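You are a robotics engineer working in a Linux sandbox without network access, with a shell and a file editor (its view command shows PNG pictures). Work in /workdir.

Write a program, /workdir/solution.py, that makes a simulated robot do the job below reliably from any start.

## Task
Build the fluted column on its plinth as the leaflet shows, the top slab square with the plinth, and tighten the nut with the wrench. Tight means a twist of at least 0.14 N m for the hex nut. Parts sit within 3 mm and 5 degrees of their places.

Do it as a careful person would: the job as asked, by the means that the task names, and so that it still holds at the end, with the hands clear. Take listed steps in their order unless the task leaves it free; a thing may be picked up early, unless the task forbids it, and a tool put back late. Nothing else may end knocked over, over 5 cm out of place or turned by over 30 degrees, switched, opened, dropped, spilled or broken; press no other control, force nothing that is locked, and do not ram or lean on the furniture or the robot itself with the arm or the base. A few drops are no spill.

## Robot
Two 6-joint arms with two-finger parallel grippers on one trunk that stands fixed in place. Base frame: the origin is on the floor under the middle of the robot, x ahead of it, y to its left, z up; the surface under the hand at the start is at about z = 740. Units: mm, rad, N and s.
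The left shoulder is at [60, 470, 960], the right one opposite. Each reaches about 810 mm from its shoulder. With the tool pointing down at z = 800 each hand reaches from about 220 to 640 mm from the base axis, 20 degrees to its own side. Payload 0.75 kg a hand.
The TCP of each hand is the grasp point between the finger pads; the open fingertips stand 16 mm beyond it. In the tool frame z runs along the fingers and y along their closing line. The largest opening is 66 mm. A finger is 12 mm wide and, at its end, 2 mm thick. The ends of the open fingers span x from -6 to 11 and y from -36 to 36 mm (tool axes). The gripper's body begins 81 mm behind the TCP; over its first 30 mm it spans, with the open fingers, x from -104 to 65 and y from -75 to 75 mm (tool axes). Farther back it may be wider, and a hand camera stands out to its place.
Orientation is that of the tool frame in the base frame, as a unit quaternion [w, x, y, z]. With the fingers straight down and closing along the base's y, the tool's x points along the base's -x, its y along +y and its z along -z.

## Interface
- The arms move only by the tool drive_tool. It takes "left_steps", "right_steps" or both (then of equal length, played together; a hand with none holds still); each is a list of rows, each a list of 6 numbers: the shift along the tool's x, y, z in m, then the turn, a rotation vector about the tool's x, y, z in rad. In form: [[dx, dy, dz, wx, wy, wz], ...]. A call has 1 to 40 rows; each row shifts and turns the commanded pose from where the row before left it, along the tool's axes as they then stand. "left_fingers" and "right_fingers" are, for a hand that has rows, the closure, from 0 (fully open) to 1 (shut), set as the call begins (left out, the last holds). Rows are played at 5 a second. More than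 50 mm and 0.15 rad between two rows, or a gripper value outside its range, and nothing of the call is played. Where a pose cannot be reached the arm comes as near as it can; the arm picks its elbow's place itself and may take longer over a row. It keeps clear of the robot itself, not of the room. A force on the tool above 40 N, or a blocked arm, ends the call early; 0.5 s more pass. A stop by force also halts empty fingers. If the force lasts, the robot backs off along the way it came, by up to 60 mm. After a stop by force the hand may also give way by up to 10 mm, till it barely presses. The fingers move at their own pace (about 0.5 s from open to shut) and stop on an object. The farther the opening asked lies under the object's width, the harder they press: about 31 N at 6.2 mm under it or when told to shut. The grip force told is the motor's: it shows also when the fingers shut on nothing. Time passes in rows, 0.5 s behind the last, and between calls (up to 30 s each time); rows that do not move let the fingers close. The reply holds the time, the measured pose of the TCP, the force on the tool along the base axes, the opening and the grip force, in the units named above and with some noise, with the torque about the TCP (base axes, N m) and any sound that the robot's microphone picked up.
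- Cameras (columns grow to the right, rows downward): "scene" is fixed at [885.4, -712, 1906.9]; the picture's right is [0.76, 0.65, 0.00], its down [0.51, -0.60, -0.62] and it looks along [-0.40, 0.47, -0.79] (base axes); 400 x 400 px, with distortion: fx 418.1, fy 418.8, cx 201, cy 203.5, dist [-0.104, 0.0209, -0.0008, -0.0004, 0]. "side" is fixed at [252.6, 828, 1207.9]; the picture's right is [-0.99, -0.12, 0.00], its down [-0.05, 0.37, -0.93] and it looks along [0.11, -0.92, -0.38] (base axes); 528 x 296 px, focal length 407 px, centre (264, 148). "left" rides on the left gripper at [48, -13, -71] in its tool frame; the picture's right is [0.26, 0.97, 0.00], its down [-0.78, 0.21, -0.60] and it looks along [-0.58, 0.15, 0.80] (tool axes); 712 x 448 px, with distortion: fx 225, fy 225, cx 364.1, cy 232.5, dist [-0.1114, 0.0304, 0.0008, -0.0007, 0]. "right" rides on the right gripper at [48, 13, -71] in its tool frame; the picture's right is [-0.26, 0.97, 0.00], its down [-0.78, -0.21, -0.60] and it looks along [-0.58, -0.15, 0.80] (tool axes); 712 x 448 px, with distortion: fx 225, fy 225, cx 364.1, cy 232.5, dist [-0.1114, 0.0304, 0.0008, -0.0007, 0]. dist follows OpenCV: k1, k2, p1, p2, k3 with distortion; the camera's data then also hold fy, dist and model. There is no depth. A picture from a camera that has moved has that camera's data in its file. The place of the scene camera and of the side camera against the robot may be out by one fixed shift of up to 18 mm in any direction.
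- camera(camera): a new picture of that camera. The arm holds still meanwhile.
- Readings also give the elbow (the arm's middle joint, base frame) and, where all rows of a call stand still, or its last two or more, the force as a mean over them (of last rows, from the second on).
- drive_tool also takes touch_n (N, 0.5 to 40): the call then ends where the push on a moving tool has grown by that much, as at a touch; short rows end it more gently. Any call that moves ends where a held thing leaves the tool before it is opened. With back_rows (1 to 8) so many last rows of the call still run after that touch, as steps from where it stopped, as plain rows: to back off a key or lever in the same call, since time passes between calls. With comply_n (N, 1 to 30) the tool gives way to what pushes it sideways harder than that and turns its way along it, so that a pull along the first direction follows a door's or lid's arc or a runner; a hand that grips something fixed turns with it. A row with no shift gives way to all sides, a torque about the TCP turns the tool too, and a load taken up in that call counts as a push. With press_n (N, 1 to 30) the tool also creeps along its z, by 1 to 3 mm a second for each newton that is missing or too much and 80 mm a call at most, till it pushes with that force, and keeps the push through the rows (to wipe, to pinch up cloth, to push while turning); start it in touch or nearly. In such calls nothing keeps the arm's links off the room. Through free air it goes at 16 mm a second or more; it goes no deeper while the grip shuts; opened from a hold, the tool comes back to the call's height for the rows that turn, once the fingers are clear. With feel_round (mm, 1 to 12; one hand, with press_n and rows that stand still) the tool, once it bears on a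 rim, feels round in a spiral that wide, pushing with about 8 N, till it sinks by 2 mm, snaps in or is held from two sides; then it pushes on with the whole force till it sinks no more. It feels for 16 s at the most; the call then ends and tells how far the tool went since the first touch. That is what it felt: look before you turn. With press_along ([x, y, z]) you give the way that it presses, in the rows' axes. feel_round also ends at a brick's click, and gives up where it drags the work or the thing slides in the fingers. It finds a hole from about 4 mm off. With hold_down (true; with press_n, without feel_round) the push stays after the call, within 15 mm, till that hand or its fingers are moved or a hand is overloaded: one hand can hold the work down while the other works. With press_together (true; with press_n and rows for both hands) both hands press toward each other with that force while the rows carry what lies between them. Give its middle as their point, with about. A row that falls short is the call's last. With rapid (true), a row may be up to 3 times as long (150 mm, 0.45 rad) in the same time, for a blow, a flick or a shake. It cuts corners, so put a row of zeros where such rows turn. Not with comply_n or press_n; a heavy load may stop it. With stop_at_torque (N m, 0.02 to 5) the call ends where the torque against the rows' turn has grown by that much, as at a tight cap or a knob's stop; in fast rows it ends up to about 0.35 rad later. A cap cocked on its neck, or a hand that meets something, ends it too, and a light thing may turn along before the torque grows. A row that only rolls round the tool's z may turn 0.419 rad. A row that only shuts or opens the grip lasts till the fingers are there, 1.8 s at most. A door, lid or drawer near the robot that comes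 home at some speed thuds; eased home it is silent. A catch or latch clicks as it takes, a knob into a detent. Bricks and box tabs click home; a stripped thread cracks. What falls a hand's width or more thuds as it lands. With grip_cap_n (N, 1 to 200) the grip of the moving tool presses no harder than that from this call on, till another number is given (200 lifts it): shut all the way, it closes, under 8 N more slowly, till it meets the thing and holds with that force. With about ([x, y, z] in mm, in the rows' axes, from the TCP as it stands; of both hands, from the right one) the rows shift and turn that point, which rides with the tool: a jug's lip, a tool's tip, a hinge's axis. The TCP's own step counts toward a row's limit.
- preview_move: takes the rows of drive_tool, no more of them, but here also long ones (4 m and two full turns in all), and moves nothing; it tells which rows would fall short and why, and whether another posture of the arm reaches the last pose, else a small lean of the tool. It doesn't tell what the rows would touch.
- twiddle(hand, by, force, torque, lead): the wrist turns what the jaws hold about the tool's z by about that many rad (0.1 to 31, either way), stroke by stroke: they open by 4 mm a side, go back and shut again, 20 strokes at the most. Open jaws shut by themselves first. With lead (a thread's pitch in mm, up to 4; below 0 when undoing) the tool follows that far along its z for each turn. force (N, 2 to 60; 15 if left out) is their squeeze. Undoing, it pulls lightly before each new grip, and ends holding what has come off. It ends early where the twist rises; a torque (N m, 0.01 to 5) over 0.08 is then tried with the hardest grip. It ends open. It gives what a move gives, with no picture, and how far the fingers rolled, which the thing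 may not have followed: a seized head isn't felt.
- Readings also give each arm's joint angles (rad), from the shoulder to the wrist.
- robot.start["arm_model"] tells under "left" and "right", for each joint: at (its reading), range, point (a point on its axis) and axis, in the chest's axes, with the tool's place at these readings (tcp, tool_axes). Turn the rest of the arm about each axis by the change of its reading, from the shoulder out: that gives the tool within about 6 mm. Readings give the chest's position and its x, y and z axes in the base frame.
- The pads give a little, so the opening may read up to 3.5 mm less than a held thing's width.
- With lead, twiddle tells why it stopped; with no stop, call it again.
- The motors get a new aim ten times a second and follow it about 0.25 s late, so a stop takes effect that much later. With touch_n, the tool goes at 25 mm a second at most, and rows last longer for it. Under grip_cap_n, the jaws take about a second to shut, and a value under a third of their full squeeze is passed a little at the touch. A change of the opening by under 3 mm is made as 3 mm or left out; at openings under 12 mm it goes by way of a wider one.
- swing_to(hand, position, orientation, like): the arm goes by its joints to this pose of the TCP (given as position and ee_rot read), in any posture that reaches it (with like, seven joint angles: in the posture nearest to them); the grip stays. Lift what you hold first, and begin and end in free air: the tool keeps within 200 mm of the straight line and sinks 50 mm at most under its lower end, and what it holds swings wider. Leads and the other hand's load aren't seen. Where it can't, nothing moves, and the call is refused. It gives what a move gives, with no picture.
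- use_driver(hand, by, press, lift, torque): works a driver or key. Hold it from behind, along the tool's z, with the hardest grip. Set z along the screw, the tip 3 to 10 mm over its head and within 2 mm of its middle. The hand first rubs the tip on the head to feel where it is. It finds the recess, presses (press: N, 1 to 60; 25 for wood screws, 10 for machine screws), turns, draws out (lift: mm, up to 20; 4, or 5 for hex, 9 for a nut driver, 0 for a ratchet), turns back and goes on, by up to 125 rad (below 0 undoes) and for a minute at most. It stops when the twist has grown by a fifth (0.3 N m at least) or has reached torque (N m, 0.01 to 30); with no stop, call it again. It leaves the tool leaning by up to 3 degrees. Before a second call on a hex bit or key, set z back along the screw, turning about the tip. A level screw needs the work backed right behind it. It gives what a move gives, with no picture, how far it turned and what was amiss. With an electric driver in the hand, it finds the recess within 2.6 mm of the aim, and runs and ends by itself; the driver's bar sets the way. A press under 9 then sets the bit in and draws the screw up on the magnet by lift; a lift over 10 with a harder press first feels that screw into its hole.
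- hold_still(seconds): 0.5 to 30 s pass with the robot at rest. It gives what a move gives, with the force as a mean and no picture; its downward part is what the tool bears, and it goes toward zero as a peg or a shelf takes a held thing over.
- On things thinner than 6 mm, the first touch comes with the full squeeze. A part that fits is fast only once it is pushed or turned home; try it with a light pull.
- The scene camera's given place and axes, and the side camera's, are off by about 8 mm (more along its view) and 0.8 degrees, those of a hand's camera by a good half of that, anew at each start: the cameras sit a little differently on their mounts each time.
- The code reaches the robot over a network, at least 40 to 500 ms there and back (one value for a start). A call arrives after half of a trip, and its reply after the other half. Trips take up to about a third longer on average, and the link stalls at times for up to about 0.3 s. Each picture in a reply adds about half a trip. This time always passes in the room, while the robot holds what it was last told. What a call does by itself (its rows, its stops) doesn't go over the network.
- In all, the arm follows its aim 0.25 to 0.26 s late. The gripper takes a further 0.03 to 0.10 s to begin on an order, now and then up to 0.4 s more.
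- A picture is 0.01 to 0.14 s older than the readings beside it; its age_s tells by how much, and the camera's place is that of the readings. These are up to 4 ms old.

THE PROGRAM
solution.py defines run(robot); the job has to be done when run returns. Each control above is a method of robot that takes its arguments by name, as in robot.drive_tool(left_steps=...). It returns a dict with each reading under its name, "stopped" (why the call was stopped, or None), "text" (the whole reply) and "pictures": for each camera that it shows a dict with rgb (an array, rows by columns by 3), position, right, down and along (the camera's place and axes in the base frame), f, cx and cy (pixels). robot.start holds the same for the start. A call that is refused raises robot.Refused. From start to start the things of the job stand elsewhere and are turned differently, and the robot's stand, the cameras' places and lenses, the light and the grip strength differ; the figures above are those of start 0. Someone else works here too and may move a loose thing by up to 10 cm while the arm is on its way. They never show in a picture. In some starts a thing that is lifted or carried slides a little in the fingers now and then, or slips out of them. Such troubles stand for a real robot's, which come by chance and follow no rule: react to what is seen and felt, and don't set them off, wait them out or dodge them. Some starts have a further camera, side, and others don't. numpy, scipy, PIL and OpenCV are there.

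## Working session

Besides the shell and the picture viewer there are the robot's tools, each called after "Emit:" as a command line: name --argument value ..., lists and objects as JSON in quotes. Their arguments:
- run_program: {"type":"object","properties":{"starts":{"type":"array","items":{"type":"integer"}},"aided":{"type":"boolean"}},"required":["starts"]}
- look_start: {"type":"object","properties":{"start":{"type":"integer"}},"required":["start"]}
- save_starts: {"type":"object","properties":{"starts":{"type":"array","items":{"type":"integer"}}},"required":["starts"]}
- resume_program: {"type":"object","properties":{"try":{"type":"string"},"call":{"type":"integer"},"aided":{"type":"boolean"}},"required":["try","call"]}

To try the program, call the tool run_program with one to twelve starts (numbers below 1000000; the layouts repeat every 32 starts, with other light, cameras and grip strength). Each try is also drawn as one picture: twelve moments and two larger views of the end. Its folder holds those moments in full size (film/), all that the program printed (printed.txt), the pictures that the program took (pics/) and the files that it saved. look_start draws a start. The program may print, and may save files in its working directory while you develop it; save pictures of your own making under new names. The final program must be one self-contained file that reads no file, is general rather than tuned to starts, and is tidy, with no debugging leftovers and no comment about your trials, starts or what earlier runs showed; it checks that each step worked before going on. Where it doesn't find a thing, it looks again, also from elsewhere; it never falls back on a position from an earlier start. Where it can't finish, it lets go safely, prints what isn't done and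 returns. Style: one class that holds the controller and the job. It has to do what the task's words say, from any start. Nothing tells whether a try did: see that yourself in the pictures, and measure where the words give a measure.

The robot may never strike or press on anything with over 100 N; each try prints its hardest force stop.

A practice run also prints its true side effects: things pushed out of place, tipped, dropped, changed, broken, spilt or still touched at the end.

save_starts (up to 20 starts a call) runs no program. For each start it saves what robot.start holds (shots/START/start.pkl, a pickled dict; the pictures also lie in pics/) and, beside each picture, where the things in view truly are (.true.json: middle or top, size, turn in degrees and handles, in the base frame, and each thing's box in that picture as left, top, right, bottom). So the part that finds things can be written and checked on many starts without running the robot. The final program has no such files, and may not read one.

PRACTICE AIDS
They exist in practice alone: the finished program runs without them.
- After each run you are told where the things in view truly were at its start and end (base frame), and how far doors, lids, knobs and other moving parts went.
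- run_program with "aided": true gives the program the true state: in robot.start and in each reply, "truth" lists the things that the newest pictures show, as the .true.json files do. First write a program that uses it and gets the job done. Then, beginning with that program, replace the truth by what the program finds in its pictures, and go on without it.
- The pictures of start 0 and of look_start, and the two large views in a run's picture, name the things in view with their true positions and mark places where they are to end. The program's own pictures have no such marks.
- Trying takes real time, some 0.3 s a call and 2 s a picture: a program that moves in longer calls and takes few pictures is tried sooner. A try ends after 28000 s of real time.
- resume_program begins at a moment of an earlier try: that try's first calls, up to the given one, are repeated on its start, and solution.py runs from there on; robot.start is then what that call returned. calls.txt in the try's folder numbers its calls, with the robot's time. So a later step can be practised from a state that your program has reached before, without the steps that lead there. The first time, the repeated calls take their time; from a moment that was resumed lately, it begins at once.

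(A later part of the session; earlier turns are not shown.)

```bash
cd /workdir && cat src/70_job.py; cat build.py wd.py devlog.py x14.py
```

```text
    # ------------------------------------------------------------ the steps of the job

    def on_plinth(self, z):
        return self.plinth.pose @ shift(z=z)

    def off_axis(self, pose):
        return np.linalg.norm((pose[:3, 3] - self.plinth.pose[:3, 3])[:2])

    def seat(self, hand, seat, allowed):
        """Lets the load go; it counts as fitted if it is seen within so many mm (across, up) and degrees (tilt, turn)."""
        part = self.held[hand]
        off = self.let_go(hand, seat)
        if (np.abs([np.hypot(*off[:2]), off[2], *np.degrees([np.hypot(*off[3:5]), off[5]])]) < allowed).all():
            part.fitted, part.pose = seat, seat @ rot_z(off[5])

    def fit_base_ring(self):
        part = self.loose(BASE_RING)[0]
        heights = (32, 32, 7, 3) if self.off_axis(part.pose) < 25 else (205, 32, 110, 7, 3)
        carry = self.bring(part, [([seat @ shift(z=z) for z in heights], 0)
                                  for seat in alike(BASE_RING, self.on_plinth(PLINTH_TOP))])
        seat = carry.way[-1] @ shift(z=-3)
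        self.guide(carry.hand, [seat @ shift(z=8)], [0.5, 0.5, 1.0, 0.7, 0.7, 5])
        drop = max(STEP_TOP - PLINTH_TOP + 0.3 - self.fingertip_level(carry.hand), 1)
        self.guide(carry.hand, [seat @ shift(z=drop)], [0.6, 0.6, 1.2, 1.5, 1.5, 5], speed=2, tries=3, touching=True)
        self.seat(carry.hand, seat, [2.2, 1.7, 1.6, 180])

    def fingertip_level(self, hand):
        """The height of the fingertips' lower corner in the load's own axes."""
        return apply(inv(self.held[hand].in_hand), TIP + [[TIP_HALF, 0, 0], [-TIP_HALF, 0, 0]])[:, 2].min()

    def slot(self, k):
        return self.plinth.pose @ rot_z(k * np.pi / 4) @ shift(SLOT_RADIUS, 0, STEP_TOP)

    def fit_stave(self):
        """Stands the next stave in a slot: of all pairings of staves with slots, a pair that is easy now."""
        staves = self.loose(STAVE)
        slots = [slot for slot in map(self.slot, range(8))
                 if all(gap(part.fitted, slot)[0] > 8 for part in self.parts if part.fitted is not None)]
        astray = [part for part in staves if self.off_axis(part.pose) < 65]
        if astray:
            staves, slots = astray[:1], [min(slots, key=lambda slot: gap(slot, astray[0].pose)[0])]
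        ways = [[([slot @ shift(22, 0, 34)] * 2 + [slot @ shift(-0.8, 0, 22), slot @ shift(-0.7, 0, drop)], extra)
                 for drop, extra in ((3, 0), (10, 1))] for slot in slots]
        puts = [self.puts(staves[0], way, ignoring=staves) for way in ways]
        ideal = np.array([carry_costs(self.takes(part, ignoring=staves), puts) for part in staves])
        puts = [self.puts(Part(STAVE, None), way) for way in ways]
        present = np.array([carry_costs(self.takes(part), puts) for part in staves])
        i, j = min(zip(*linear_sum_assignment(ideal + 0.3 * present)), key=lambda pair: present[pair] - 0.5 * ideal[pair])
        carry = self.bring(staves[i], ways[j])
        hand, way = carry.hand, carry.way
        self.guide(hand, [way[2] @ shift(6)], [2, 1.0, 1.5, 0.6, 0.8, 2], tries=3)
        self.guide(hand, [way[2]], [0.7, 0.7, 1.4, 0.4, 0.5, 1.2], speed=3, tries=6, touching=True)
        self.guide(hand, [way[3]], [1.5, 0.8, 1.8, 0.5, 0.6, 1.5], speed=3, tries=4, touching=True)
        self.seat(hand, slots[j], [2.8, 3.0, 1.3, 4])

    def fit_top_ring(self, kind, seat_height):
        """Slips a ring over the tenons like a lid, the side away from the fingers first, and lets it slide home."""
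        part = self.loose(kind)[0]
        steep = min(deg(12), np.arcsin((TENON_TOP - seat_height - 2) / kind.outer))
        hooking = [shift(-3, 0, z) @ rot_y(-steep) for z in (32, 4 + kind.outer * np.sin(steep), 2)]
        tops = alike(kind, self.on_plinth(TENON_TOP) @ rot_z(DRAG))[::max(kind.turns // 8, 1)]
        carry = self.bring(part, [([top @ step for step in hooking + [shift(z=1.5)]], 0) for top in tops])
        hand, top = carry.hand, carry.way[-1] @ shift(z=-1.5)
        depth = min(self.fingertip_level(hand) - 0.3, 4)
        closing = [shift(-1.5, 0, 0) @ rot_y(-steep), shift(0.6, 0, -2.2) @ rot_y(-0.55 * steep),
                   shift(0.6, 0, -2 - depth) @ rot_y(-deg(3))]
        self.guide(hand, [top @ shift(z=5) @ hooking[2]], [1.0, 0.5, 1.2, 0.7, 1, 2], speed=3)
        self.guide(hand, [top @ hooking[2]], [1.0, 0.4, 1.2, 0.7, 1, 2], speed=2, tries=4, touching=True)
        self.guide(hand, [top @ step for step in closing], [1.2, 1.2, 0.9, 1.5, 1.5, 3], speed=1.2, tries=2, touching=True)
        self.seat(hand, top @ shift(z=seat_height - TENON_TOP), [3.5, 4, 3, 3.5 if kind is SLAB else 180])

    def thread_on(self, hand, top, depth):
        """Lowers the load's hole over the rod's tip by so much; top is its pose on the tip."""
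        for attempt in range(5):
            aside = shift(*self.rng.normal(0, 0.4 * min(attempt, 2), 2))
            self.guide(hand, [top @ aside @ shift(z=2.5)], [0.4, 0.4, 0.9, 0.8, 0.8, 2], speed=4)
            self.guide(hand, [top @ aside @ shift(z=-depth)], [1, 1, 1, 1, 1, 2], speed=1.5, tries=0, touching=True)
            self.gauge(hand)
            if (inv(top) @ self.load_pose(hand))[2, 3] < -depth / 2:
                return
            self.guide(hand, [top @ shift(z=6)], [2, 2, 2, 2, 2, 3], speed=3, tries=0)
            self.gauge(hand)
        raise Trouble(f"the {self.held[hand].kind.name} does not go onto the rod")

    def fit_strap(self):
        part, seats = self.loose(STRAP)[0], alike(STRAP, self.on_plinth(SLAB_TOP) @ rot_z(np.pi / 2 + DRAG))
        heights = (26, 26, 8, 1) if self.off_axis(part.pose) < 8 else (32, 23, 8, 1)
        carry = self.bring(part, [([seat @ shift(z=z) for z in heights], 0) for seat in seats])
        seat = carry.way[-1] @ shift(z=-1)
        self.thread_on(carry.hand, seat @ shift(z=ROD_TOP - SLAB_TOP), 5.5)
        self.guide(carry.hand, [seat @ shift(z=1.5)], [1.5, 1.5, 1.2, 1.5, 1.5, 0.8], speed=2.5, tries=4, touching=True)
        self.seat(carry.hand, seat, [3.5, 6, 4, 3])

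    def start_nut(self):
        """Sets the nut on the rod's thread and gives it its first turn."""
        part, tops = self.loose(NUT)[0], [self.on_plinth(ROD_TOP) @ rot_z(yaw) for yaw in deg(np.arange(0, 360, 15))]
        ways = [([top @ shift(z=20), top @ shift(z=7)] + [top @ shift(z=-4) @ rot_z(-a) for a in deg(np.arange(0, sweep + 1, 30))], extra)
                for top in tops for sweep, extra in ((120, 0), (60, 1.5))]
        carry = self.bring(part, ways)
        hand, sweep = carry.hand, deg(30) * (len(carry.way) - 3)
        self.thread_on(hand, carry.way[2] @ shift(z=4), 4.7)
        seat = carry.way[2] @ shift(z=-0.7)
        self.swivel(hand, self.local @ seat, inv(part.in_hand), 0, -sweep, PITCH * sweep / (2 * np.pi))
        self.seat(hand, seat @ rot_z(-sweep), [2.5, 3.0, 8, 180])

    def spot_nut(self, nut, view):
        """Finds the nut's height and turn on the rod; returns how far (rad) it is turned from where it was thought."""
        self.local = self.sight(view)
        view.move(inv(self.local))
        fit = best_fit(NUT.mesh, [nut.pose @ rot_z(a) for a in deg([0, 20, -20])], [view], [0.7, 0.7, 1.5, 0.03, 0.03, 0.2],
                       self.blockers([nut]))
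        if fit.score < 0.3:
            raise Trouble("the nut is not to be seen on the rod")
        off = wrap(heading(inv(nut.pose) @ fit.pose), np.pi / 3)
        nut.pose = self.on_plinth(fit.pose[2, 3] - self.plinth.pose[2, 3]) @ rot_z(heading(inv(self.plinth.pose) @ nut.pose) + off)
        nut.fitted = nut.pose
        return off

    def plan_strokes(self, nut):
        """The hand and grasp, the nut's pose at the start of a stroke, and the widest sweep that is easy."""
        solids, best = self.standing([nut], sunk=4), None
        for sweep, hand, pose in itertools.product(deg([180, 120, 60]), SIDE, alike(NUT, nut.pose)):
            station = Station(hand, NUT, [pose @ rot_z(-a) for a in np.linspace(sweep + 0.05, -0.15, 9)], solids, 8, self.whim(NUT))
            for k in np.argsort(station.bound):
                rest = NUT.grasps[k].cost + 10 / sweep
                if station.bound[k] + rest < (best.cost if best else np.inf) and np.isfinite(station.cost(k)):
                    best = Record(cost=station.bound[k] + rest, hand=hand, grasp=NUT.grasps[k], start=pose, sweep=sweep)
        if not best:
            raise Trouble("no hand can turn the nut")
        return best

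    def spin(self, hand, axis, hold, start, stop):
        """Grips the nut lightly, turns it from one angle toward the other and lets go; returns the angle reached."""
        T = axis @ rot_z(start) @ hold
        self.slide(hand, T, speed=3, rest=1, learn=False)
        self.settle(hand, T, shift(*TIP), [1.5, 1.2, 1.1, 2, 2, 3], tries=2, learn=False)
        self.fingers(hand, 0, rest=2, grip_cap_n=LIGHT_GRIP)
        try:
            self.swivel(hand, axis, hold, start, stop, PITCH * (start - stop) / (2 * np.pi))
        except Trouble:
            stop = (start + stop) / 2 + heading(rot_z(-(start + stop) / 2) @ inv(axis) @ self.tool(hand) @ inv(hold))
        self.fingers(hand, NUT_CLEAR, grip_cap_n=200)
        return stop

    def run_nut_down(self, nut):
        """Spins the nut down to the strap.  The last strokes are odd twelfths of a turn, so its flats show if it stays behind."""
        plan, twelfth = self.plan_strokes(nut), deg(30)
        hand, tool = plan.hand, plan.grasp.tool
        nut.pose = plan.start
        self.park(OTHER[hand])
        self.fingers(hand, NUT_CLEAR)
        self.travel(hand, inverse(hand, nut.pose @ shift(z=16) @ tool))
        self.slide(hand, nut.pose @ shift(z=4) @ tool, rest=2)
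        self.spot_nut(nut, self.picture(hand))
        heights, stalls = [], 0
        while stalls < 2:
            heights.append(nut.pose[2, 3] - self.plinth.pose[2, 3] - STRAP_TOP)
            left = np.median(heights[-3:])
            if len(heights) > 100 or (len(heights) > 16 and left > 1.5 and np.median(heights[-16:-13]) - left < 0.8):
                raise Trouble("the nut does not run down")
            level = shift(z=nut.pose[2, 3] - plan.start[2, 3]) @ plan.start
            start = wrap(heading(inv(level) @ nut.pose) + twelfth / 2, 2 * twelfth) - twelfth / 2
            count = max(round((start + plan.sweep) / twelfth - 0.3), 1)
            if left < 0.6 + plan.sweep / 4:
                count = 3 if count >= 3 and not stalls else 1
            stop = self.spin(hand, self.local @ level, shift(z=-np.clip(left - 1.2, -0.4, 2)) @ tool, start, start - count * twelfth)
            level = level @ shift(z=PITCH * (stop - start) / (2 * np.pi))
            anew = wrap(stop + twelfth / 2, 2 * twelfth) - twelfth / 2
            self.swivel(hand, self.local @ level @ shift(z=2.5), tool, stop, anew, -1.0, deg(7.8), rest=2)
            self.trail[hand] = [shift(z=25) @ self.tool(hand)]
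            nut.pose = level @ rot_z(anew)
            behind = self.spot_nut(nut, self.picture(hand))
            stalls = stalls + 1 if abs(behind) > deg(11) and left < 1.5 else 0
        self.withdraw(hand)
        self.snug, self.turned = True, 0.0

    def twist_felt(self, hand):
        """The clockwise twist (N m) on the load, from the last joint's torque and from how far that joint trails."""
        axis, trailing = self.tool(hand)[:3, 2], SIDE[hand] * (self.read_joints(hand) - self.command[hand])[5]
        return ((ROLL_STIFFNESS * trailing - axis @ self.reply[hand + "_wrist_torque"]) / 2 - ROLL_FRICTION) / abs(axis[2])

    def pull_spanner(self, hand, axis, start, stop):
        """Turns the spanner in small steps from one angle toward the other, until the nut is tight; returns the angle reached."""
        tool, twists, step = inv(self.held[hand].in_hand), [0.0], deg(5)
        while start - step > stop - 0.01 and not self.tight:
            self.swivel(hand, self.local @ axis, tool, start, start - step, step=step / 2.5, rest=2)
            start -= step
            if self.off_axis(self.load_pose(hand)) < 4.0 or self.twist_felt(hand) > 0.1:
                self.turned += step
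            twists.append(self.twist_felt(hand))
            self.tight = min(twists[-2:]) > (TIGHT if self.turned > TIGHT_TURN else 1.7 * TIGHT)
        return start

    def tighten(self, nut):
        """Sets the spanner on the nut's flats and turns it, stroke by stroke, until the twist is felt."""
        part, beside, flats = self.loose(SPANNER)[0], shift(-22, 0, 6), deg(31.5)
        jaws = [(nut.pose @ shift(z=1.0) @ rot_z(flats + k * deg(15)), k % 4 / 4) for k in range(24)]
        carry = self.bring(part, [([jaw @ shift(z=20) @ beside, jaw @ beside]
                                   + [jaw @ rot_z(-a) @ shift(x) for a in np.linspace(0, sweep, 4) for x in (-20, 0)], lost + narrow)
                                  for jaw, lost in jaws for sweep, narrow in ((deg(105), 0), (deg(75), 1.5))])
        hand, first = carry.hand, carry.way[3]
        last, angle = heading(inv(first) @ carry.way[-1]), 0.0
        for stroke in range(8):
            start = -((heading(inv(nut.pose) @ first) - flats + 0.01) % deg(60)) + 0.01
            if abs(start - angle) > 0.02:
                self.swivel(hand, self.local @ first, beside @ inv(part.in_hand), angle, start, rest=2)
                self.gauge(hand)
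            self.guide(hand, [first @ rot_z(start) @ shift(-16)], [1.5, 0.5, 0.7, 1, 0.7, 0.8], speed=2.5, tries=7)
            self.guide(hand, [first @ rot_z(start)], [1.2, 1.2, 1.2, 1, 1, 1], speed=2, tries=1, touching=True)
            try:
                self.pull_spanner(hand, first, start, last)
            finally:
                angle = heading(inv(first) @ self.load_pose(hand)) + deg(4.7)
                jaw, tool = self.local @ first @ rot_z(angle), inv(part.in_hand)
                nut.pose = nut.fitted = first @ rot_z(angle - deg(30)) @ shift(z=-1.0)
                self.withdraw(hand, jaw @ tool, jaw @ shift(-20) @ tool, jaw @ beside @ tool, speed=3)
            if self.tight:
                self.withdraw(hand, shift(z=20) @ self.tool(hand))
                return self.unload(hand)
        raise Trouble("the nut does not come tight")
import glob,sys
def source(): return ''.join(open(f).read() for f in sorted(glob.glob('/workdir/src/[1-9]*.py')))
if __name__=='__main__':
    # build.py final | build.py devmain.py [limit]
    if sys.argv[1]=='final': s=source()
    else: s='WD_LIMIT=%s\n'%(sys.argv[2] if len(sys.argv)>2 else 1500)+"import os\nos.environ['OPENBLAS_NUM_THREADS']='1'\n"+open('wd.py').read()+source()+open('devlog.py').read()+open(sys.argv[1]).read()
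    compile(s,'solution.py','exec');open('solution.py','w').write(s);print(len(s.splitlines()),'lines')
import threading as _th, os as _os, sys as _sys, time as _tm, faulthandler as _fh
def _watch(limit=WD_LIMIT):
    _tm.sleep(limit); print('WATCHDOG', flush=True); _fh.dump_traceback(_sys.__stderr__); _os._exit(3)
_th.Thread(target=_watch, daemon=True).start()

import pickle,time,traceback
np.set_printoptions(precision=2,suppress=True,linewidth=170)
class Counted:
    def __init__(s,robot,n=0): s._r=robot;s.n=n;s.start=robot.start;s.Refused=robot.Refused;s.truth=robot.start.get('truth');s.t=robot.start.get('t',0)
    def __getattr__(s,k):
        f=getattr(s._r,k)
        def g(**a):
            s.n+=1;o=f(**a);s.t=o.get('t',s.t)
            if o.get('stopped') or any('out of reach' in k or 'fall short' in k for k in o): print('   !! call',s.n,k,o.get('stopped'),[k_+': '+str(o[k_])[:150] for k_ in o if 'reach' in k_ or 'short' in k_])
            for k_ in o:
                if 'sound' in k_ or 'heard' in k_: print('   ~~ call',s.n,k_,o[k_])
            if 'truth' in o: s.truth=o['truth']
            return o
        return g
def pack(views): return [{k:x for k,x in v.__dict__.items() if k not in('tones','clear')} for v in views]

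import glob
KIND={'fluted stave':STAVE,'base ring':BASE_RING,'thin neck ring':NECK_RING,'flared ring':FLARED_RING,'square top slab':SLAB,'steel strap':STRAP,'hex nut':NUT,'spanner':SPANNER,'column plinth':PLINTH}
LEAF={0:(607,-260,-7),4:(740,-200,0),38:(700,-275,1),45:(660,-85,5),52:(620,-270,3),63:(700,-140,-3)}
def truth_pose(t):
    k=KIND[t['name']];T=shift(*t['centre'][:2],t['foot_top_z'][0])@rot_z(deg(t['yaw']))
    if k is PLINTH: T=T@rot_z(np.pi/2)
    if k is SPANNER: T=T@shift(76.5,2,1)@rot_z(deg(13.8))
    if k is STAVE and t['tilt']>45: T=shift(*t['centre'])@rot_z(deg(t['yaw']))@rot_y(-np.pi/2)@shift(z=-81)
    return T
def fixtures_for(P,leaf=None):
    x,y,a=leaf or (P[0,3]+200,P[1,3]-220,0)
    return [Part(BOARD,P@shift(-155,30)),Part(RACK,P@shift(-30,240)),Part(LEAFLET,shift(x,y,P[2,3])@rot_z(deg(a))@shift(97))]
def bare_for(b):
    P=b.plinth.pose;b.bare=np.array([(x,y) for x in np.arange(230,760,45) for y in np.arange(-600,601,45)],float)
    d=b.bare-P[:2,3];b.bare_margin=np.min([d[:,0]+240,440-d[:,0],590-abs(d[:,1])],0)
def mkview_(d):
    v=View.__new__(View);v.__dict__.update(d);return v
def cached_init(b,robot):
    """calibration and parts from an earlier survey of the same start"""
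    me=[t['centre'] for t in robot.start['truth']]
    for n in LEAF:
        D,truth,E=pickle.load(open(glob.glob(f'/workdir/runs/00[89]_start{n}/survey.pkl')[0],'rb'))
        if me[0] in [t['centre'] for t in truth] and me[1] in [t['centre'] for t in truth]: break
    else: raise RuntimeError('no survey')
    V=[mkview_(d) for d in D]
    for v in V: v.adopt(E)
    for hand in SIDE:
        q, rise = b.joints(hand), np.clip(1090 - b.tool(hand)[2, 3], 10, 150) / 520
        b.track(hand, list(np.linspace(q, q + np.array([0, -1.4, 0.9, 0, 0.2, 0]) * rise, 8)[1:]), learn=False)
    b.errors=E
    for t in sorted(truth,key=lambda t:t['name']!='column plinth'):
        k=KIND[t['name']];T=truth_pose(t)
        if k is PLINTH: G=np.eye(4)
        if k is not PLINTH: T=G@T;T[2,3]-=0.7
        f=fit_pose(k.mesh,T,V,[4,4,1.5 if k is PLINTH else .5,.001,.001,.1],(6,3,2) if k is PLINTH else (3,2))
        p=Part(k,f.pose);b.parts.append(p)
        if k is PLINTH: G=f.pose@inv(T);b.plinth=p;p.fitted=p.pose;print('plinth',f.pose[:3,3],np.degrees(heading(f.pose)))
    b.G=G;b.fixtures=fixtures_for(b.plinth.pose,LEAF[n]);b.start_no=n;bare_for(b)
KINDS={k.name:k for k in [*KIND.values(),BOARD,RACK,LEAFLET]};KINDS['unseen']=UNSEEN;UNSEEN.name='unseen'
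class _P(pickle.Pickler):
    def persistent_id(s,o): return o.name if isinstance(o,Record) and any(o is k for k in KINDS.values()) else None
class _U(pickle.Unpickler):
    def persistent_load(s,n): return KINDS[n]
    def find_class(s,m,n): return globals()[n] if n in('Part','View') else super().find_class(m,n)
def _mk(cls,d):
    o=cls.__new__(cls);o.__dict__.update(d);return o
def save(b,name=None,**extra):
    d={k:v for k,v in b.__dict__.items() if k not in('robot','reply','parts','held','plinth','views')}
    d['_parts']=[dict(p.__dict__) for p in b.parts];d['_held']={h:b.parts.index(p) if p else None for h,p in b.held.items()}
    d['_reply']={k:v for k,v in b.reply.items() if k!='pictures'};d['_n']=b.robot.n;d['_extra']=extra
    _P(open(name or 'ck_%d.pkl'%b.robot.n,'wb')).dump(d)
def load(robot,path):
    d=_U(open(path,'rb')).load();r=Counted(robot,d.pop('_n')) if robot else None;b=ColumnBuilder.__new__(ColumnBuilder);b.robot=r
    b.parts=[_mk(Part,p) for p in d.pop('_parts')];b.held={h:None if i is None else b.parts[i] for h,i in d.pop('_held').items()}
    b.plinth=[p for p in b.parts if p.kind is PLINTH][0];b.reply=d.pop('_reply');b.extra=d.pop('_extra');b.__dict__.update(d);return b
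def six(T): return pose_twist(T)*[1,1,1,57.3,57.3,57.3]
def spy(name,after=None,before=None):
    f=getattr(ColumnBuilder,name)
    def g(b,*a,**k):
        pre=before(b,*a,**k) if before else None
        o=f(b,*a,**k)
        if after:
            m=after(b,o,pre,*a,**k)
            if m is not None: print('%4d %5.0fs %-7s'%(b.robot.n,b.robot.t,name),m,flush=True)
        return o
    setattr(ColumnBuilder,name,g)
SHOTS=[]
def _shot(b,o,pre,*a,**k):
    SHOTS.append(dict(n=b.robot.n,view={k:x for k,x in o.__dict__.items() if k not in('tones','clear','rgb')},errors=b.errors,truth=b.robot.truth,
                      parts=[(p.kind.name,p.pose,p.in_hand,[h for h in SIDE if b.held[h] is p],p.fitted) for p in b.parts]))
    pickle.dump(SHOTS,open('shots.pkl','wb'))
def true_near(b,part):
    c=apply(inv(b.G)@part.pose,part.kind.mesh.middle);L=[t for t in b.robot.truth or [] if KIND.get(t['name']) is part.kind]
    if not L: return ''
    t=min(L,key=lambda t:np.linalg.norm(t['centre']-c));return 'TRUE c%s yaw %s tilt %s'%(np.array(t['centre'])-c,t['yaw'],t['tilt'])
TRACK=[]
def _pl_before(b,hand,commands,rest=0,**k): return b.read_joints(hand),b.command[hand].copy(),b.robot.t
def _pl_after(b,o,pre,hand,commands,rest=0,**k):
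    TRACK.append(dict(n=b.robot.n,hand=hand,q0=pre[0],c0=pre[1],t0=pre[2],t=b.robot.t,commands=np.array(commands),rest=rest,q=b.read_joints(hand),ok=o,opt=k,aim=b.__dict__.get('_aim'),held=b.held[hand] and b.held[hand].kind.name,F=b.reply[hand+'_contact_force'],M=b.reply[hand+'_wrist_torque'],w=b.width(hand)));b._aim=None
def _tr_before(b,hand,path,*a,**k): b._aim=path[-1]-b.errors[hand][:6]
def dump_track(): pickle.dump(TRACK,open('track.pkl','wb'))
def to_file():
    import builtins
    f=open('log.txt','w');globals()['print']=lambda *a,**k:builtins.print(*a,file=f,flush=True)
def spies():
    to_file()
    spy('picture',_shot);spy('play',_pl_after,_pl_before);spy('track',None,_tr_before)
    spy('take',lambda b,o,pre,p,c,**k:'%s %s w%.1f lean %.0f cost %.1f width %.1f at %s'%(p.kind.name,c.hand,c.grasp.width,np.degrees(c.grasp.lean),c.cost,b.width(c.hand),p.pose[:3,3].round()))
    spy('check',lambda b,o,pre,p,*a,**k:'%s score %.2f n%d moved %s'%(p.kind.name,o.score,o.count,six(inv(pre)@o.pose).round(1)),lambda b,p,*a,**k:p.pose)
    spy('gauge',lambda b,o,pre,h,*a,**k:'score %.2f n%d doubt %s moved %s local %s'%(o.score,o.count,o.doubt[:3].round(1),six(inv(pre)@o.pose).round(1),(apply(b.local,b.tool(h)[:3,3])-b.tool(h)[:3,3]).round(1)),lambda b,h,*a,**k:b.held[h].in_hand)
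    spy('guide',lambda b,o,pre,h,P,*a,**k:'z%.1f calls %d off %s F%s'%(P[-1][2,3]-b.plinth.pose[2,3],b.robot.n-pre,(-o*[1,1,1,57.3,57.3,57.3]).round(1),np.round(b.reply[h+'_contact_force'])),lambda b,*a,**k:b.robot.n)
    spy('spot_nut',lambda b,o,pre,p,v:'z%.2f behind %.0f %s'%(p.pose[2,3]-b.plinth.pose[2,3]-STRAP_TOP,np.degrees(o),tr(b,NUT)))
    spy('twist_felt',lambda b,o,pre,h:'%.2f turned %.0f off %s w%.1f'%(o,np.degrees(b.turned),six(inv(b.on_plinth(STRAP_TOP))@b.load_pose(h)).round(1),b.width(h)))
    spy('plan_strokes',lambda b,o,pre,p:'%s lean %.0f sweep %.0f cost %.1f'%(o.hand,np.degrees(o.grasp.lean),np.degrees(o.sweep),o.cost))
    spy('let_go',lambda b,o,pre,h,P:'off %s %s'%((o*[1,1,1,57.3,57.3,57.3]).round(1),true_rel(b,pre)),lambda b,h,P:b.held[h])
def true_rel(b,part):
    c=apply(inv(b.G)@part.pose,part.kind.mesh.middle);L=[t for t in b.robot.truth or [] if KIND.get(t['name']) is part.kind]
    if not L: return ''
    t=min(L,key=lambda t:np.linalg.norm(t['centre']-c));P=apply(inv(b.G),b.plinth.pose[:3,3]);d=np.array(t['centre'])-P.round()
    return 'TRUE %s r%.1f az%.0f yaw %s tilt %s'%(d,np.hypot(*d[:2]),np.degrees(np.arctan2(d[1],d[0])),t['yaw'],t['tilt'])

def tr(b,kind):
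    L=[t for t in b.robot.truth or [] if KIND.get(t['name']) is kind]
    if not L: return 'unseen'
    t=L[0];P=apply(inv(b.G),b.plinth.pose[:3,3]).round();return 'T%s y%s t%s'%(np.array(t['centre'])-P,t['yaw'],t['tilt'])
def fm(b,h,A):
    F=np.array(b.reply.get(h+'_mean force',b.reply[h+'_contact_force']),float);M=np.array(b.reply[h+'_wrist_torque'],float);r=(b.tool(h)[:3,3]-A[:3,3])/1000
    return 'F%s tz%.2f w%.1f g%.1f'%(F.round(0),(M+np.cross(r,F))[2],b.width(h),b.reply[h+'_finger_force'])

def run(robot):
    r=Counted(robot);b=ColumnBuilder(r);to_file();seen={}
    pic=b.picture
    def picture(h):
        v=pic(h)
        for t in r.truth or []: seen[t['name'],tuple(t['centre'])]=t
        return v
    b.picture=picture
    try:
        V=b.calibrate();pickle.dump((pack(V),list(seen.values()),b.errors),open('survey.pkl','wb'));print('survey',r.n,r.t,time.process_time())
        b.survey=Survey(V);b.find_workplace();b.find_parts();b.survey.views=V=None;print('missing',[k.name for k in KIND.values() if b.missing(k)],time.process_time())
        T=[t for t in seen.values() if t['name']=='hex nut'][0]
        W=b.look_round(np.array(T['centre'],float),90,3,(40,70));print(len(W),r.n,r.t)
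        pickle.dump((pack(W),list(seen.values()),b.errors),open('close.pkl','wb'))
    except Exception: print(traceback.format_exc())
    import resource;print('rss',resource.getrusage(resource.RUSAGE_SELF).ru_maxrss//1000,'cpu',time.process_time())
```

```bash
cd /workdir && cat dev.py t51.py t62.py; cat mock.py t17.py
```

```text
import os
os.environ['OPENBLAS_NUM_THREADS']='1'
import glob,pickle,sys,time,json
import build;open('/workdir/v/_all.py','w').write(build.source());exec(compile(build.source(),'/workdir/v/_all.py','exec'))
np.set_printoptions(precision=2,suppress=True,linewidth=170)
def show(im,name='a',s=1):
    if s!=1: im=cv2.resize(im,None,fx=s,fy=s,interpolation=cv2.INTER_CUBIC)
    cv2.imwrite(f'/workdir/v/{name}.png',im[...,::-1] if im.ndim==3 else im)
def grid(ims,n):
    ims=list(ims)
    while len(ims)%n: ims.append(ims[0]*0)
    return np.vstack([np.hstack(ims[i:i+n]) for i in range(0,len(ims),n)])
def mkview(d):
    v=View.__new__(View);v.__dict__.update(d);return v
def views6():
    D,E=pickle.load(open("/workdir/views6.pkl","rb"));[d.pop("tones",0) for d in D];return [mkview(dict(d,eye=d['pose'][:3,3],tools={d['hand']:d['tool'],OTHER[d['hand']]:shift(0,0,3000)},widths={h:66 for h in SIDE})) for d in D],E

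def overlay(v,items,s=3,centre=None,r=None):
    """items: list of (mesh,pose)"""
    im=cv2.resize(v.rgb,None,fx=s,fy=s,interpolation=cv2.INTER_CUBIC)
    for m,T in items:
        e=visible_edges(v,m,T,2.5)
        for u in v.project(apply(T,e.points)): cv2.circle(im,tuple(((u+.5)*s-.5).round().astype(int)),1,(0,0,255),-1)
    if centre is None: return im
    u=np.clip(v.project(np.array(centre,float)),r,[712-r,448-r]).astype(int)
    return im[(u[1]-r)*s:(u[1]+r)*s,(u[0]-r)*s:(u[0]+r)*s]
def fit_shape(make,P,views,fixed=(),reaches=(6,4,3,2,2),blockers=()):
    """make(**P)->(mesh,pose); fits the dict P"""
    P=dict(P);keys=[k for k in P if k not in fixed];P0=dict(P)
    for reach in reaches:
        m,T=make(**P);var=[make(**dict(P,**{k:P[k]+0.05})) for k in keys];A=[];pl=[];we=[]
        for v in views:
            e=visible_edges(v,m,T,3,blockers)
            if not len(e.points): continue
            pt=lambda m,T:v.project(apply(T,m.points[m.edges[e.edge,0]]*(1-e.share[:,None])+m.points[m.edges[e.edge,1]]*e.share[:,None]))
            A.append(np.array([((pt(*x)-e.pixels)*e.across).sum(1)/0.05 for x in var]).T);a,b=edge_candidates(v,e,reach);pl.append(a);we.append(b)
        A=np.vstack(A);pl=np.vstack(pl);we=np.vstack(we);st=np.zeros(len(keys));d0=np.array([P[k]-P0[k] for k in keys])
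        for w in np.geomspace(reach*.55,0.7,7):
            mi,c,sc=nearest_edges(pl,we,A@st,w);Wt=A.T*c/(2*w*w+1);N=Wt@A+np.eye(len(keys))/4;st+=np.linalg.solve(N,Wt@mi-(d0+st)/4)
        for k,x in zip(keys,st): P[k]+=x
    sd=np.sqrt(np.diag(np.linalg.inv(N)))
    print('score %.2f'%sc.mean(),' '.join('%s=%.2f(%.1f)'%(k,P[k],s) for k,s in zip(keys,sd)));return P
def survey(run):
    D,truth,E=pickle.load(open(glob.glob(f'/workdir/runs/*_start{run}/survey.pkl')[0] if isinstance(run,int) else f'/workdir/runs/{run}/survey.pkl','rb'));V=[mkview(d) for d in D]
    if len(E['left'])<18: E=pickle.load(open('/workdir/v/ray_%d.pkl'%run,'rb'))
    for h in SIDE: STAND[h]=NOMINAL[h]@twist_pose(E[h][12:])
    for v in V: v.adopt(E)
    return V,truth,E
SURV=[0,4,51,63,38,39,45,52,65,72,73,75,79,81,83,86,92,93,71,84]
def shots(run):
    S=pickle.load(open(f'/workdir/runs/{run}/shots.pkl','rb'));out=[]
    F=sorted([f for f in glob.glob(f'/workdir/runs/{run}/pics/*.png') if not os.path.basename(f).startswith('000') and ('left' in f or 'right' in f)],key=lambda f:int(os.path.basename(f).split('_')[0]))
    for s,f in zip(S,F[len(F)-len(S):]):
        f=[f]
        v=mkview(dict(s['view'],rgb=np.ascontiguousarray(cv2.imread(f[0])[...,::-1])));v.adopt(s['errors']);v.n=s['n'];v.truth=s['truth'];v.errors=s['errors']
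        K={k.name:k for k in (STAVE,BASE_RING,NECK_RING,FLARED_RING,SLAB,STRAP,NUT,SPANNER,PLINTH)}
        v.items=[(K[n],v.tools[h[0]]@ih if h else P,h,ih) for n,P,ih,h,ft in s['parts']];out.append(v)
    return out
def ov(v,s=1.5,**k): 
    im=overlay(v,[(kd.mesh,P) for kd,P,h,ih in v.items],s,**k);cv2.putText(im,'%d %s'%(v.n,v.hand),(5,20),0,.7,(255,255,0),2);return im
def plot(x,y,c,xr,yr,title,gx=.25,gy=.25,W=560,H=330):
    im=np.full((H,W,3),255,np.uint8);X=lambda v:int((v-xr[0])/(xr[1]-xr[0])*W);Y=lambda v:int(H-(v-yr[0])/(yr[1]-yr[0])*H)
    for g in np.arange(-40,41): cv2.line(im,(0,Y(g*gy)),(W,Y(g*gy)),(0,0,0) if g==0 else (220,220,220),1);cv2.line(im,(X(g*gx),0),(X(g*gx),H),(0,0,0) if g==0 else (220,220,220),1)
    for a,b,k in zip(x,y,c): cv2.circle(im,(X(np.clip(a,*xr)),Y(np.clip(b,*yr))),2,k,-1)
    cv2.putText(im,title,(5,20),0,.6,(0,0,0),1);return im

def close(n):
    V,truth,E=survey(n);W=[mkview(d) for d in pickle.load(open(glob.glob(f'/workdir/runs/*_start{n}/close.pkl')[0],'rb'))[0]]
    for v in W: v.adopt(E)
    return W
exec(open('mock.py').read().split('_fit=fit_pose')[0])
def stock(n,verbose=False):
    V,truth,E=survey(n);t0=time.process_time();S=Survey(V);b=ColumnBuilder(Counted(Mock([])));notes=[]
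    b.note=lambda k,fits:notes.append((k,fits))
    b.survey=S;b.find_workplace();b.find_parts()
    T=[t for t in truth if t['name']=='column plinth'][0];G=b.G=b.plinth.pose@inv(truth_pose(T));print('== start',n,'cpu %.0f'%(time.process_time()-t0),'missing',[k.name for k in KIND.values() if b.missing(k)],'plinth',b.plinth.pose[:3,3],'%.1f'%np.degrees(heading(b.plinth.pose)))
    for p in b.fixtures: print('  ',p.kind.name,six(inv(b.plinth.pose)@p.pose).round(1)[[0,1,2,5]],[round(float(f.score),2) for k,F in notes if k is p.kind for f in F])
    for p in b.parts[1:]:
        c=apply(inv(G)@p.pose,p.kind.mesh.middle);L=[t for t in truth if KIND.get(t['name']) is p.kind]
        sc=[sorted([round(float(f.score),2) for f in F])[::-1]+['L%.2f n%d'%(f.likeness,f.count) for f in F if f.pose is p.pose] for k,F in notes if any(f.pose is p.pose for f in F)]
        if not L: print('   %-11s'%p.kind.name,'no truth',c,sc);continue
        t=min(L,key=lambda t:np.linalg.norm(t['centre']-c));d=c-t['centre'];dy=np.degrees(wrap(heading(inv(G@truth_pose(t))@p.pose),2*np.pi/p.kind.turns)) if p.kind.turns<16 else 0;tl=np.degrees(np.arccos(np.clip(p.pose[2,2],-1,1)))
        bad=np.linalg.norm(d)>3 or abs(dy)>5 or abs(tl-t['tilt'])>2.5
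        if bad or verbose: print('  %s%-11s'%('!' if bad else ' ',p.kind.name),d.round(1),'yaw %.0f tilt %.0f/%d'%(dy,tl,t['tilt']),sc)
    used=[p.pose for p in b.parts];rej={}
    for k,F in notes:
        f=max(F,key=lambda f:f.score)
        if k in(BOARD,RACK,LEAFLET,PLINTH): continue
        if not any(np.linalg.norm(apply(p.pose,k.mesh.middle)-apply(f.pose,k.mesh.middle))<8 for p in b.parts if p.kind is k): rej.setdefault(k.name,[]).append('%.2f/%.2f n%d %s'%(f.score,f.__dict__.get('likeness',0),f.count,six(inv(b.plinth.pose)@f.pose).round().astype(int)) if f.score>.45 else '%.2f'%f.score)
    print('   rejected',rej);b.survey.views=None;b.survey.layers={};b.note=None;pickle.dump((b.G,b.table,S.tint,S.inland,[(p.kind.name,p.pose) for p in b.parts],[(p.kind.name,p.pose) for p in b.fixtures]),open('v/stock_%d.pkl'%n,'wb'));return b,V,S
if __name__=='__main__':
    for n in sys.argv[1:]: stock(int(n),os.environ.get('V'))

    import resource;print('rss',resource.getrusage(resource.RUSAGE_SELF).ru_maxrss//1000)
from dev import *
ims=[]
for n in (65,72,73,75,79,81,83,92,93,71,84):
    W=close(n);st=pickle.load(open('v/stock_%d.pkl'%n,'rb'));P=dict(st[4])['nut'];c=apply(P,NUT.mesh.middle)
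    for v in W: ims.append(overlay(v,[],3,c,30))
    cv2.putText(ims[-3],str(n),(3,15),0,.5,(255,255,0),2)
show(grid(ims,9))
from dev import *
exec(open('devlog.py').read())
class Mock:
    class Refused(Exception): pass
    def __init__(s,truth):
        s.T={h:forward(h,posture(h,*PARK)) for h in SIDE};s.w={h:66. for h in SIDE};s.t=0;s.next_width=10;s.start=s.reply();s.start['truth']=truth;s.pics=0
    def reply(s):
        o={'t':s.t,'stopped':None}
        for h in SIDE:
            q=inverse(h,s.T[h]);assert not np.isnan(q).any(),'unreachable'
            o[h+'_joint angles']=np.insert(q,2,0).tolist();o[h+'_position']=s.T[h][:3,3].copy();o[h+'_ee_rot']=np.roll(Rotation.from_matrix(s.T[h][:3,:3]).as_quat(),1);o[h+'_width']=s.w[h];o[h+'_contact_force']=[0,0,0];o[h+'_wrist_torque']=[0,0,0];o[h+'_finger_force']=0
        return o
    def drive_tool(s,**a):
        for h in SIDE:
            rows=a.get(h+'_steps',[]);assert len(rows)<=40
            for r in rows:
                assert np.linalg.norm(r[:3])<=.05 and np.linalg.norm(r[3:])<=.15,r
                s.T[h]=s.T[h]@twist_pose(np.array(r)*[1e3,1e3,1e3,1,1,1]);s.t+=.2
            if h+'_fingers' in a: s.w[h]=max(66*(1-a[h+'_fingers']),s.next_width)
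        s.t+=.8;return s.reply()
    def preview_move(s,**a): s.t+=.3;return {'every row is in reach':1,'t':s.t}
    def swing_to(s,hand,position,orientation,like):
        s.T[hand]=forward(hand,np.delete(like,2));s.t+=1;return s.reply()
    def hold_still(s,seconds): s.t+=seconds;return s.reply()
    def camera(s,camera):
        s.t+=.3;s.pics+=1;return {'t':s.t,'pictures':{camera:dict(rgb=np.zeros((448,712,3),np.uint8),f=225,cx=364,cy=232,dist=[-.11,.03,0,0,0])}}
def layout(n):
    L={}
    for f in glob.glob(f'shots/{n}/pics/*.true.json'):
        for t in json.load(open(f))['things']: L[t['name'],tuple(t['centre'])]=t
    return list(L.values())
def mock_builder(n):
    m=Mock(layout(n));b=ColumnBuilder(Counted(m));b.G=np.eye(4);b.rest_error=lambda h,q,r:np.zeros(6)
    for t in m.start['truth']:
        if t['name'] not in KIND: continue
        p=Part(KIND[t['name']],truth_pose(t));b.parts.append(p)
        if p.kind is PLINTH: b.plinth=p;p.fitted=p.pose
    b.fixtures=fixtures_for(b.plinth.pose,LEAF.get(n) or LEAF.get(n+32))
    bare_for(b);tk=b.take
    def take(p,c,**k): m.next_width=c.grasp.width;b.log.append('%s%s%+.0f(%.1f)'%(('*' if c.staged else '')+c.hand[0],'' if p.kind is not STAVE else 'B' if c.grasp.width>20 else 'A',np.degrees(c.grasp.lean),c.cost));tk(p,c,**k)
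    b.take=take;b.log=[];return b,m
_fit=fit_pose
def fit_pose(mesh,pose,views,*a,**k): return Record(pose=pose,score=.7,count=100,doubt=np.full(6,.1))
def best_fit(mesh,poses,*a,**k): return fit_pose(mesh,poses[0],[])
def why(s,k):
    balls = hand_balls(s.hand, s.kind.grasps[k].width + 2 * s.play);balls[:, 3] += np.minimum(0.06 * (TIP[2] - balls[:, 2]), 8)
    P,r=body_points(s.hand,s.Q[k],balls);C=np.array([distance_to(x,P)-r for x in s.solids]);i,w,j=np.unravel_index(C.argmin(),C.shape)
    return 'bound %.1f room %.1f step %d ball %s solid %s %s'%(s.bound[k],C.min(),w,balls[j] if j<len(balls) else 'arm%d'%(j-len(balls)),s.solids[i].pose[:3,3].round(),s.solids[i].half)
exec(open('mock.py').read())
for k in('fit_pose','best_fit'): setattr(sys.modules['dev'],k,globals()[k])
for n in map(int,sys.argv[1:]):
    b,m=mock_builder(n);t0=time.process_time()
    def attempt(f,*a):
        try: f(*a)
        except Trouble as e: b.log.append('[%s]'%e)
    attempt(b.fit_base_ring)
    if os.environ.get('STAVES'):
        for k in range(len(b.loose(STAVE))): attempt(b.fit_stave)
    for k,p in enumerate([p for p in b.parts if p.kind is STAVE]): p.pose=p.fitted=b.slot(k)
    b.log.append('|')
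    for k,z in ((NECK_RING,COLLAR_TOP),(FLARED_RING,COLLAR_TOP+10),(SLAB,COLLAR_TOP+26)): attempt(b.fit_top_ring,k,z)
    attempt(b.fit_strap);attempt(b.start_nut)
    nut=[p for p in b.parts if p.kind is NUT][0];nut.pose=nut.fitted=b.on_plinth(STRAP_TOP)@rot_z(n*.7)
    def strokes():
        p=b.plan_strokes(nut);b.log.append('sweep %.0f lean %.0f'%(np.degrees(p.sweep),np.degrees(p.grasp.lean)))
    attempt(strokes);b.twist_felt=lambda h:b.turned/deg(300);ps=b.pull_spanner
    def pull(h,A,s,e): b.log.append('pull %.0f..%.0f'%(np.degrees(s),np.degrees(e)));return ps(h,A,s,e)
    b.pull_spanner=pull;attempt(b.tighten,nut)
    print(n,b.plinth.pose[:2,3],' '.join(b.log),'calls',b.robot.n,'t %.0f cpu %.0f'%(m.t,time.process_time()-t0),flush=True)
```

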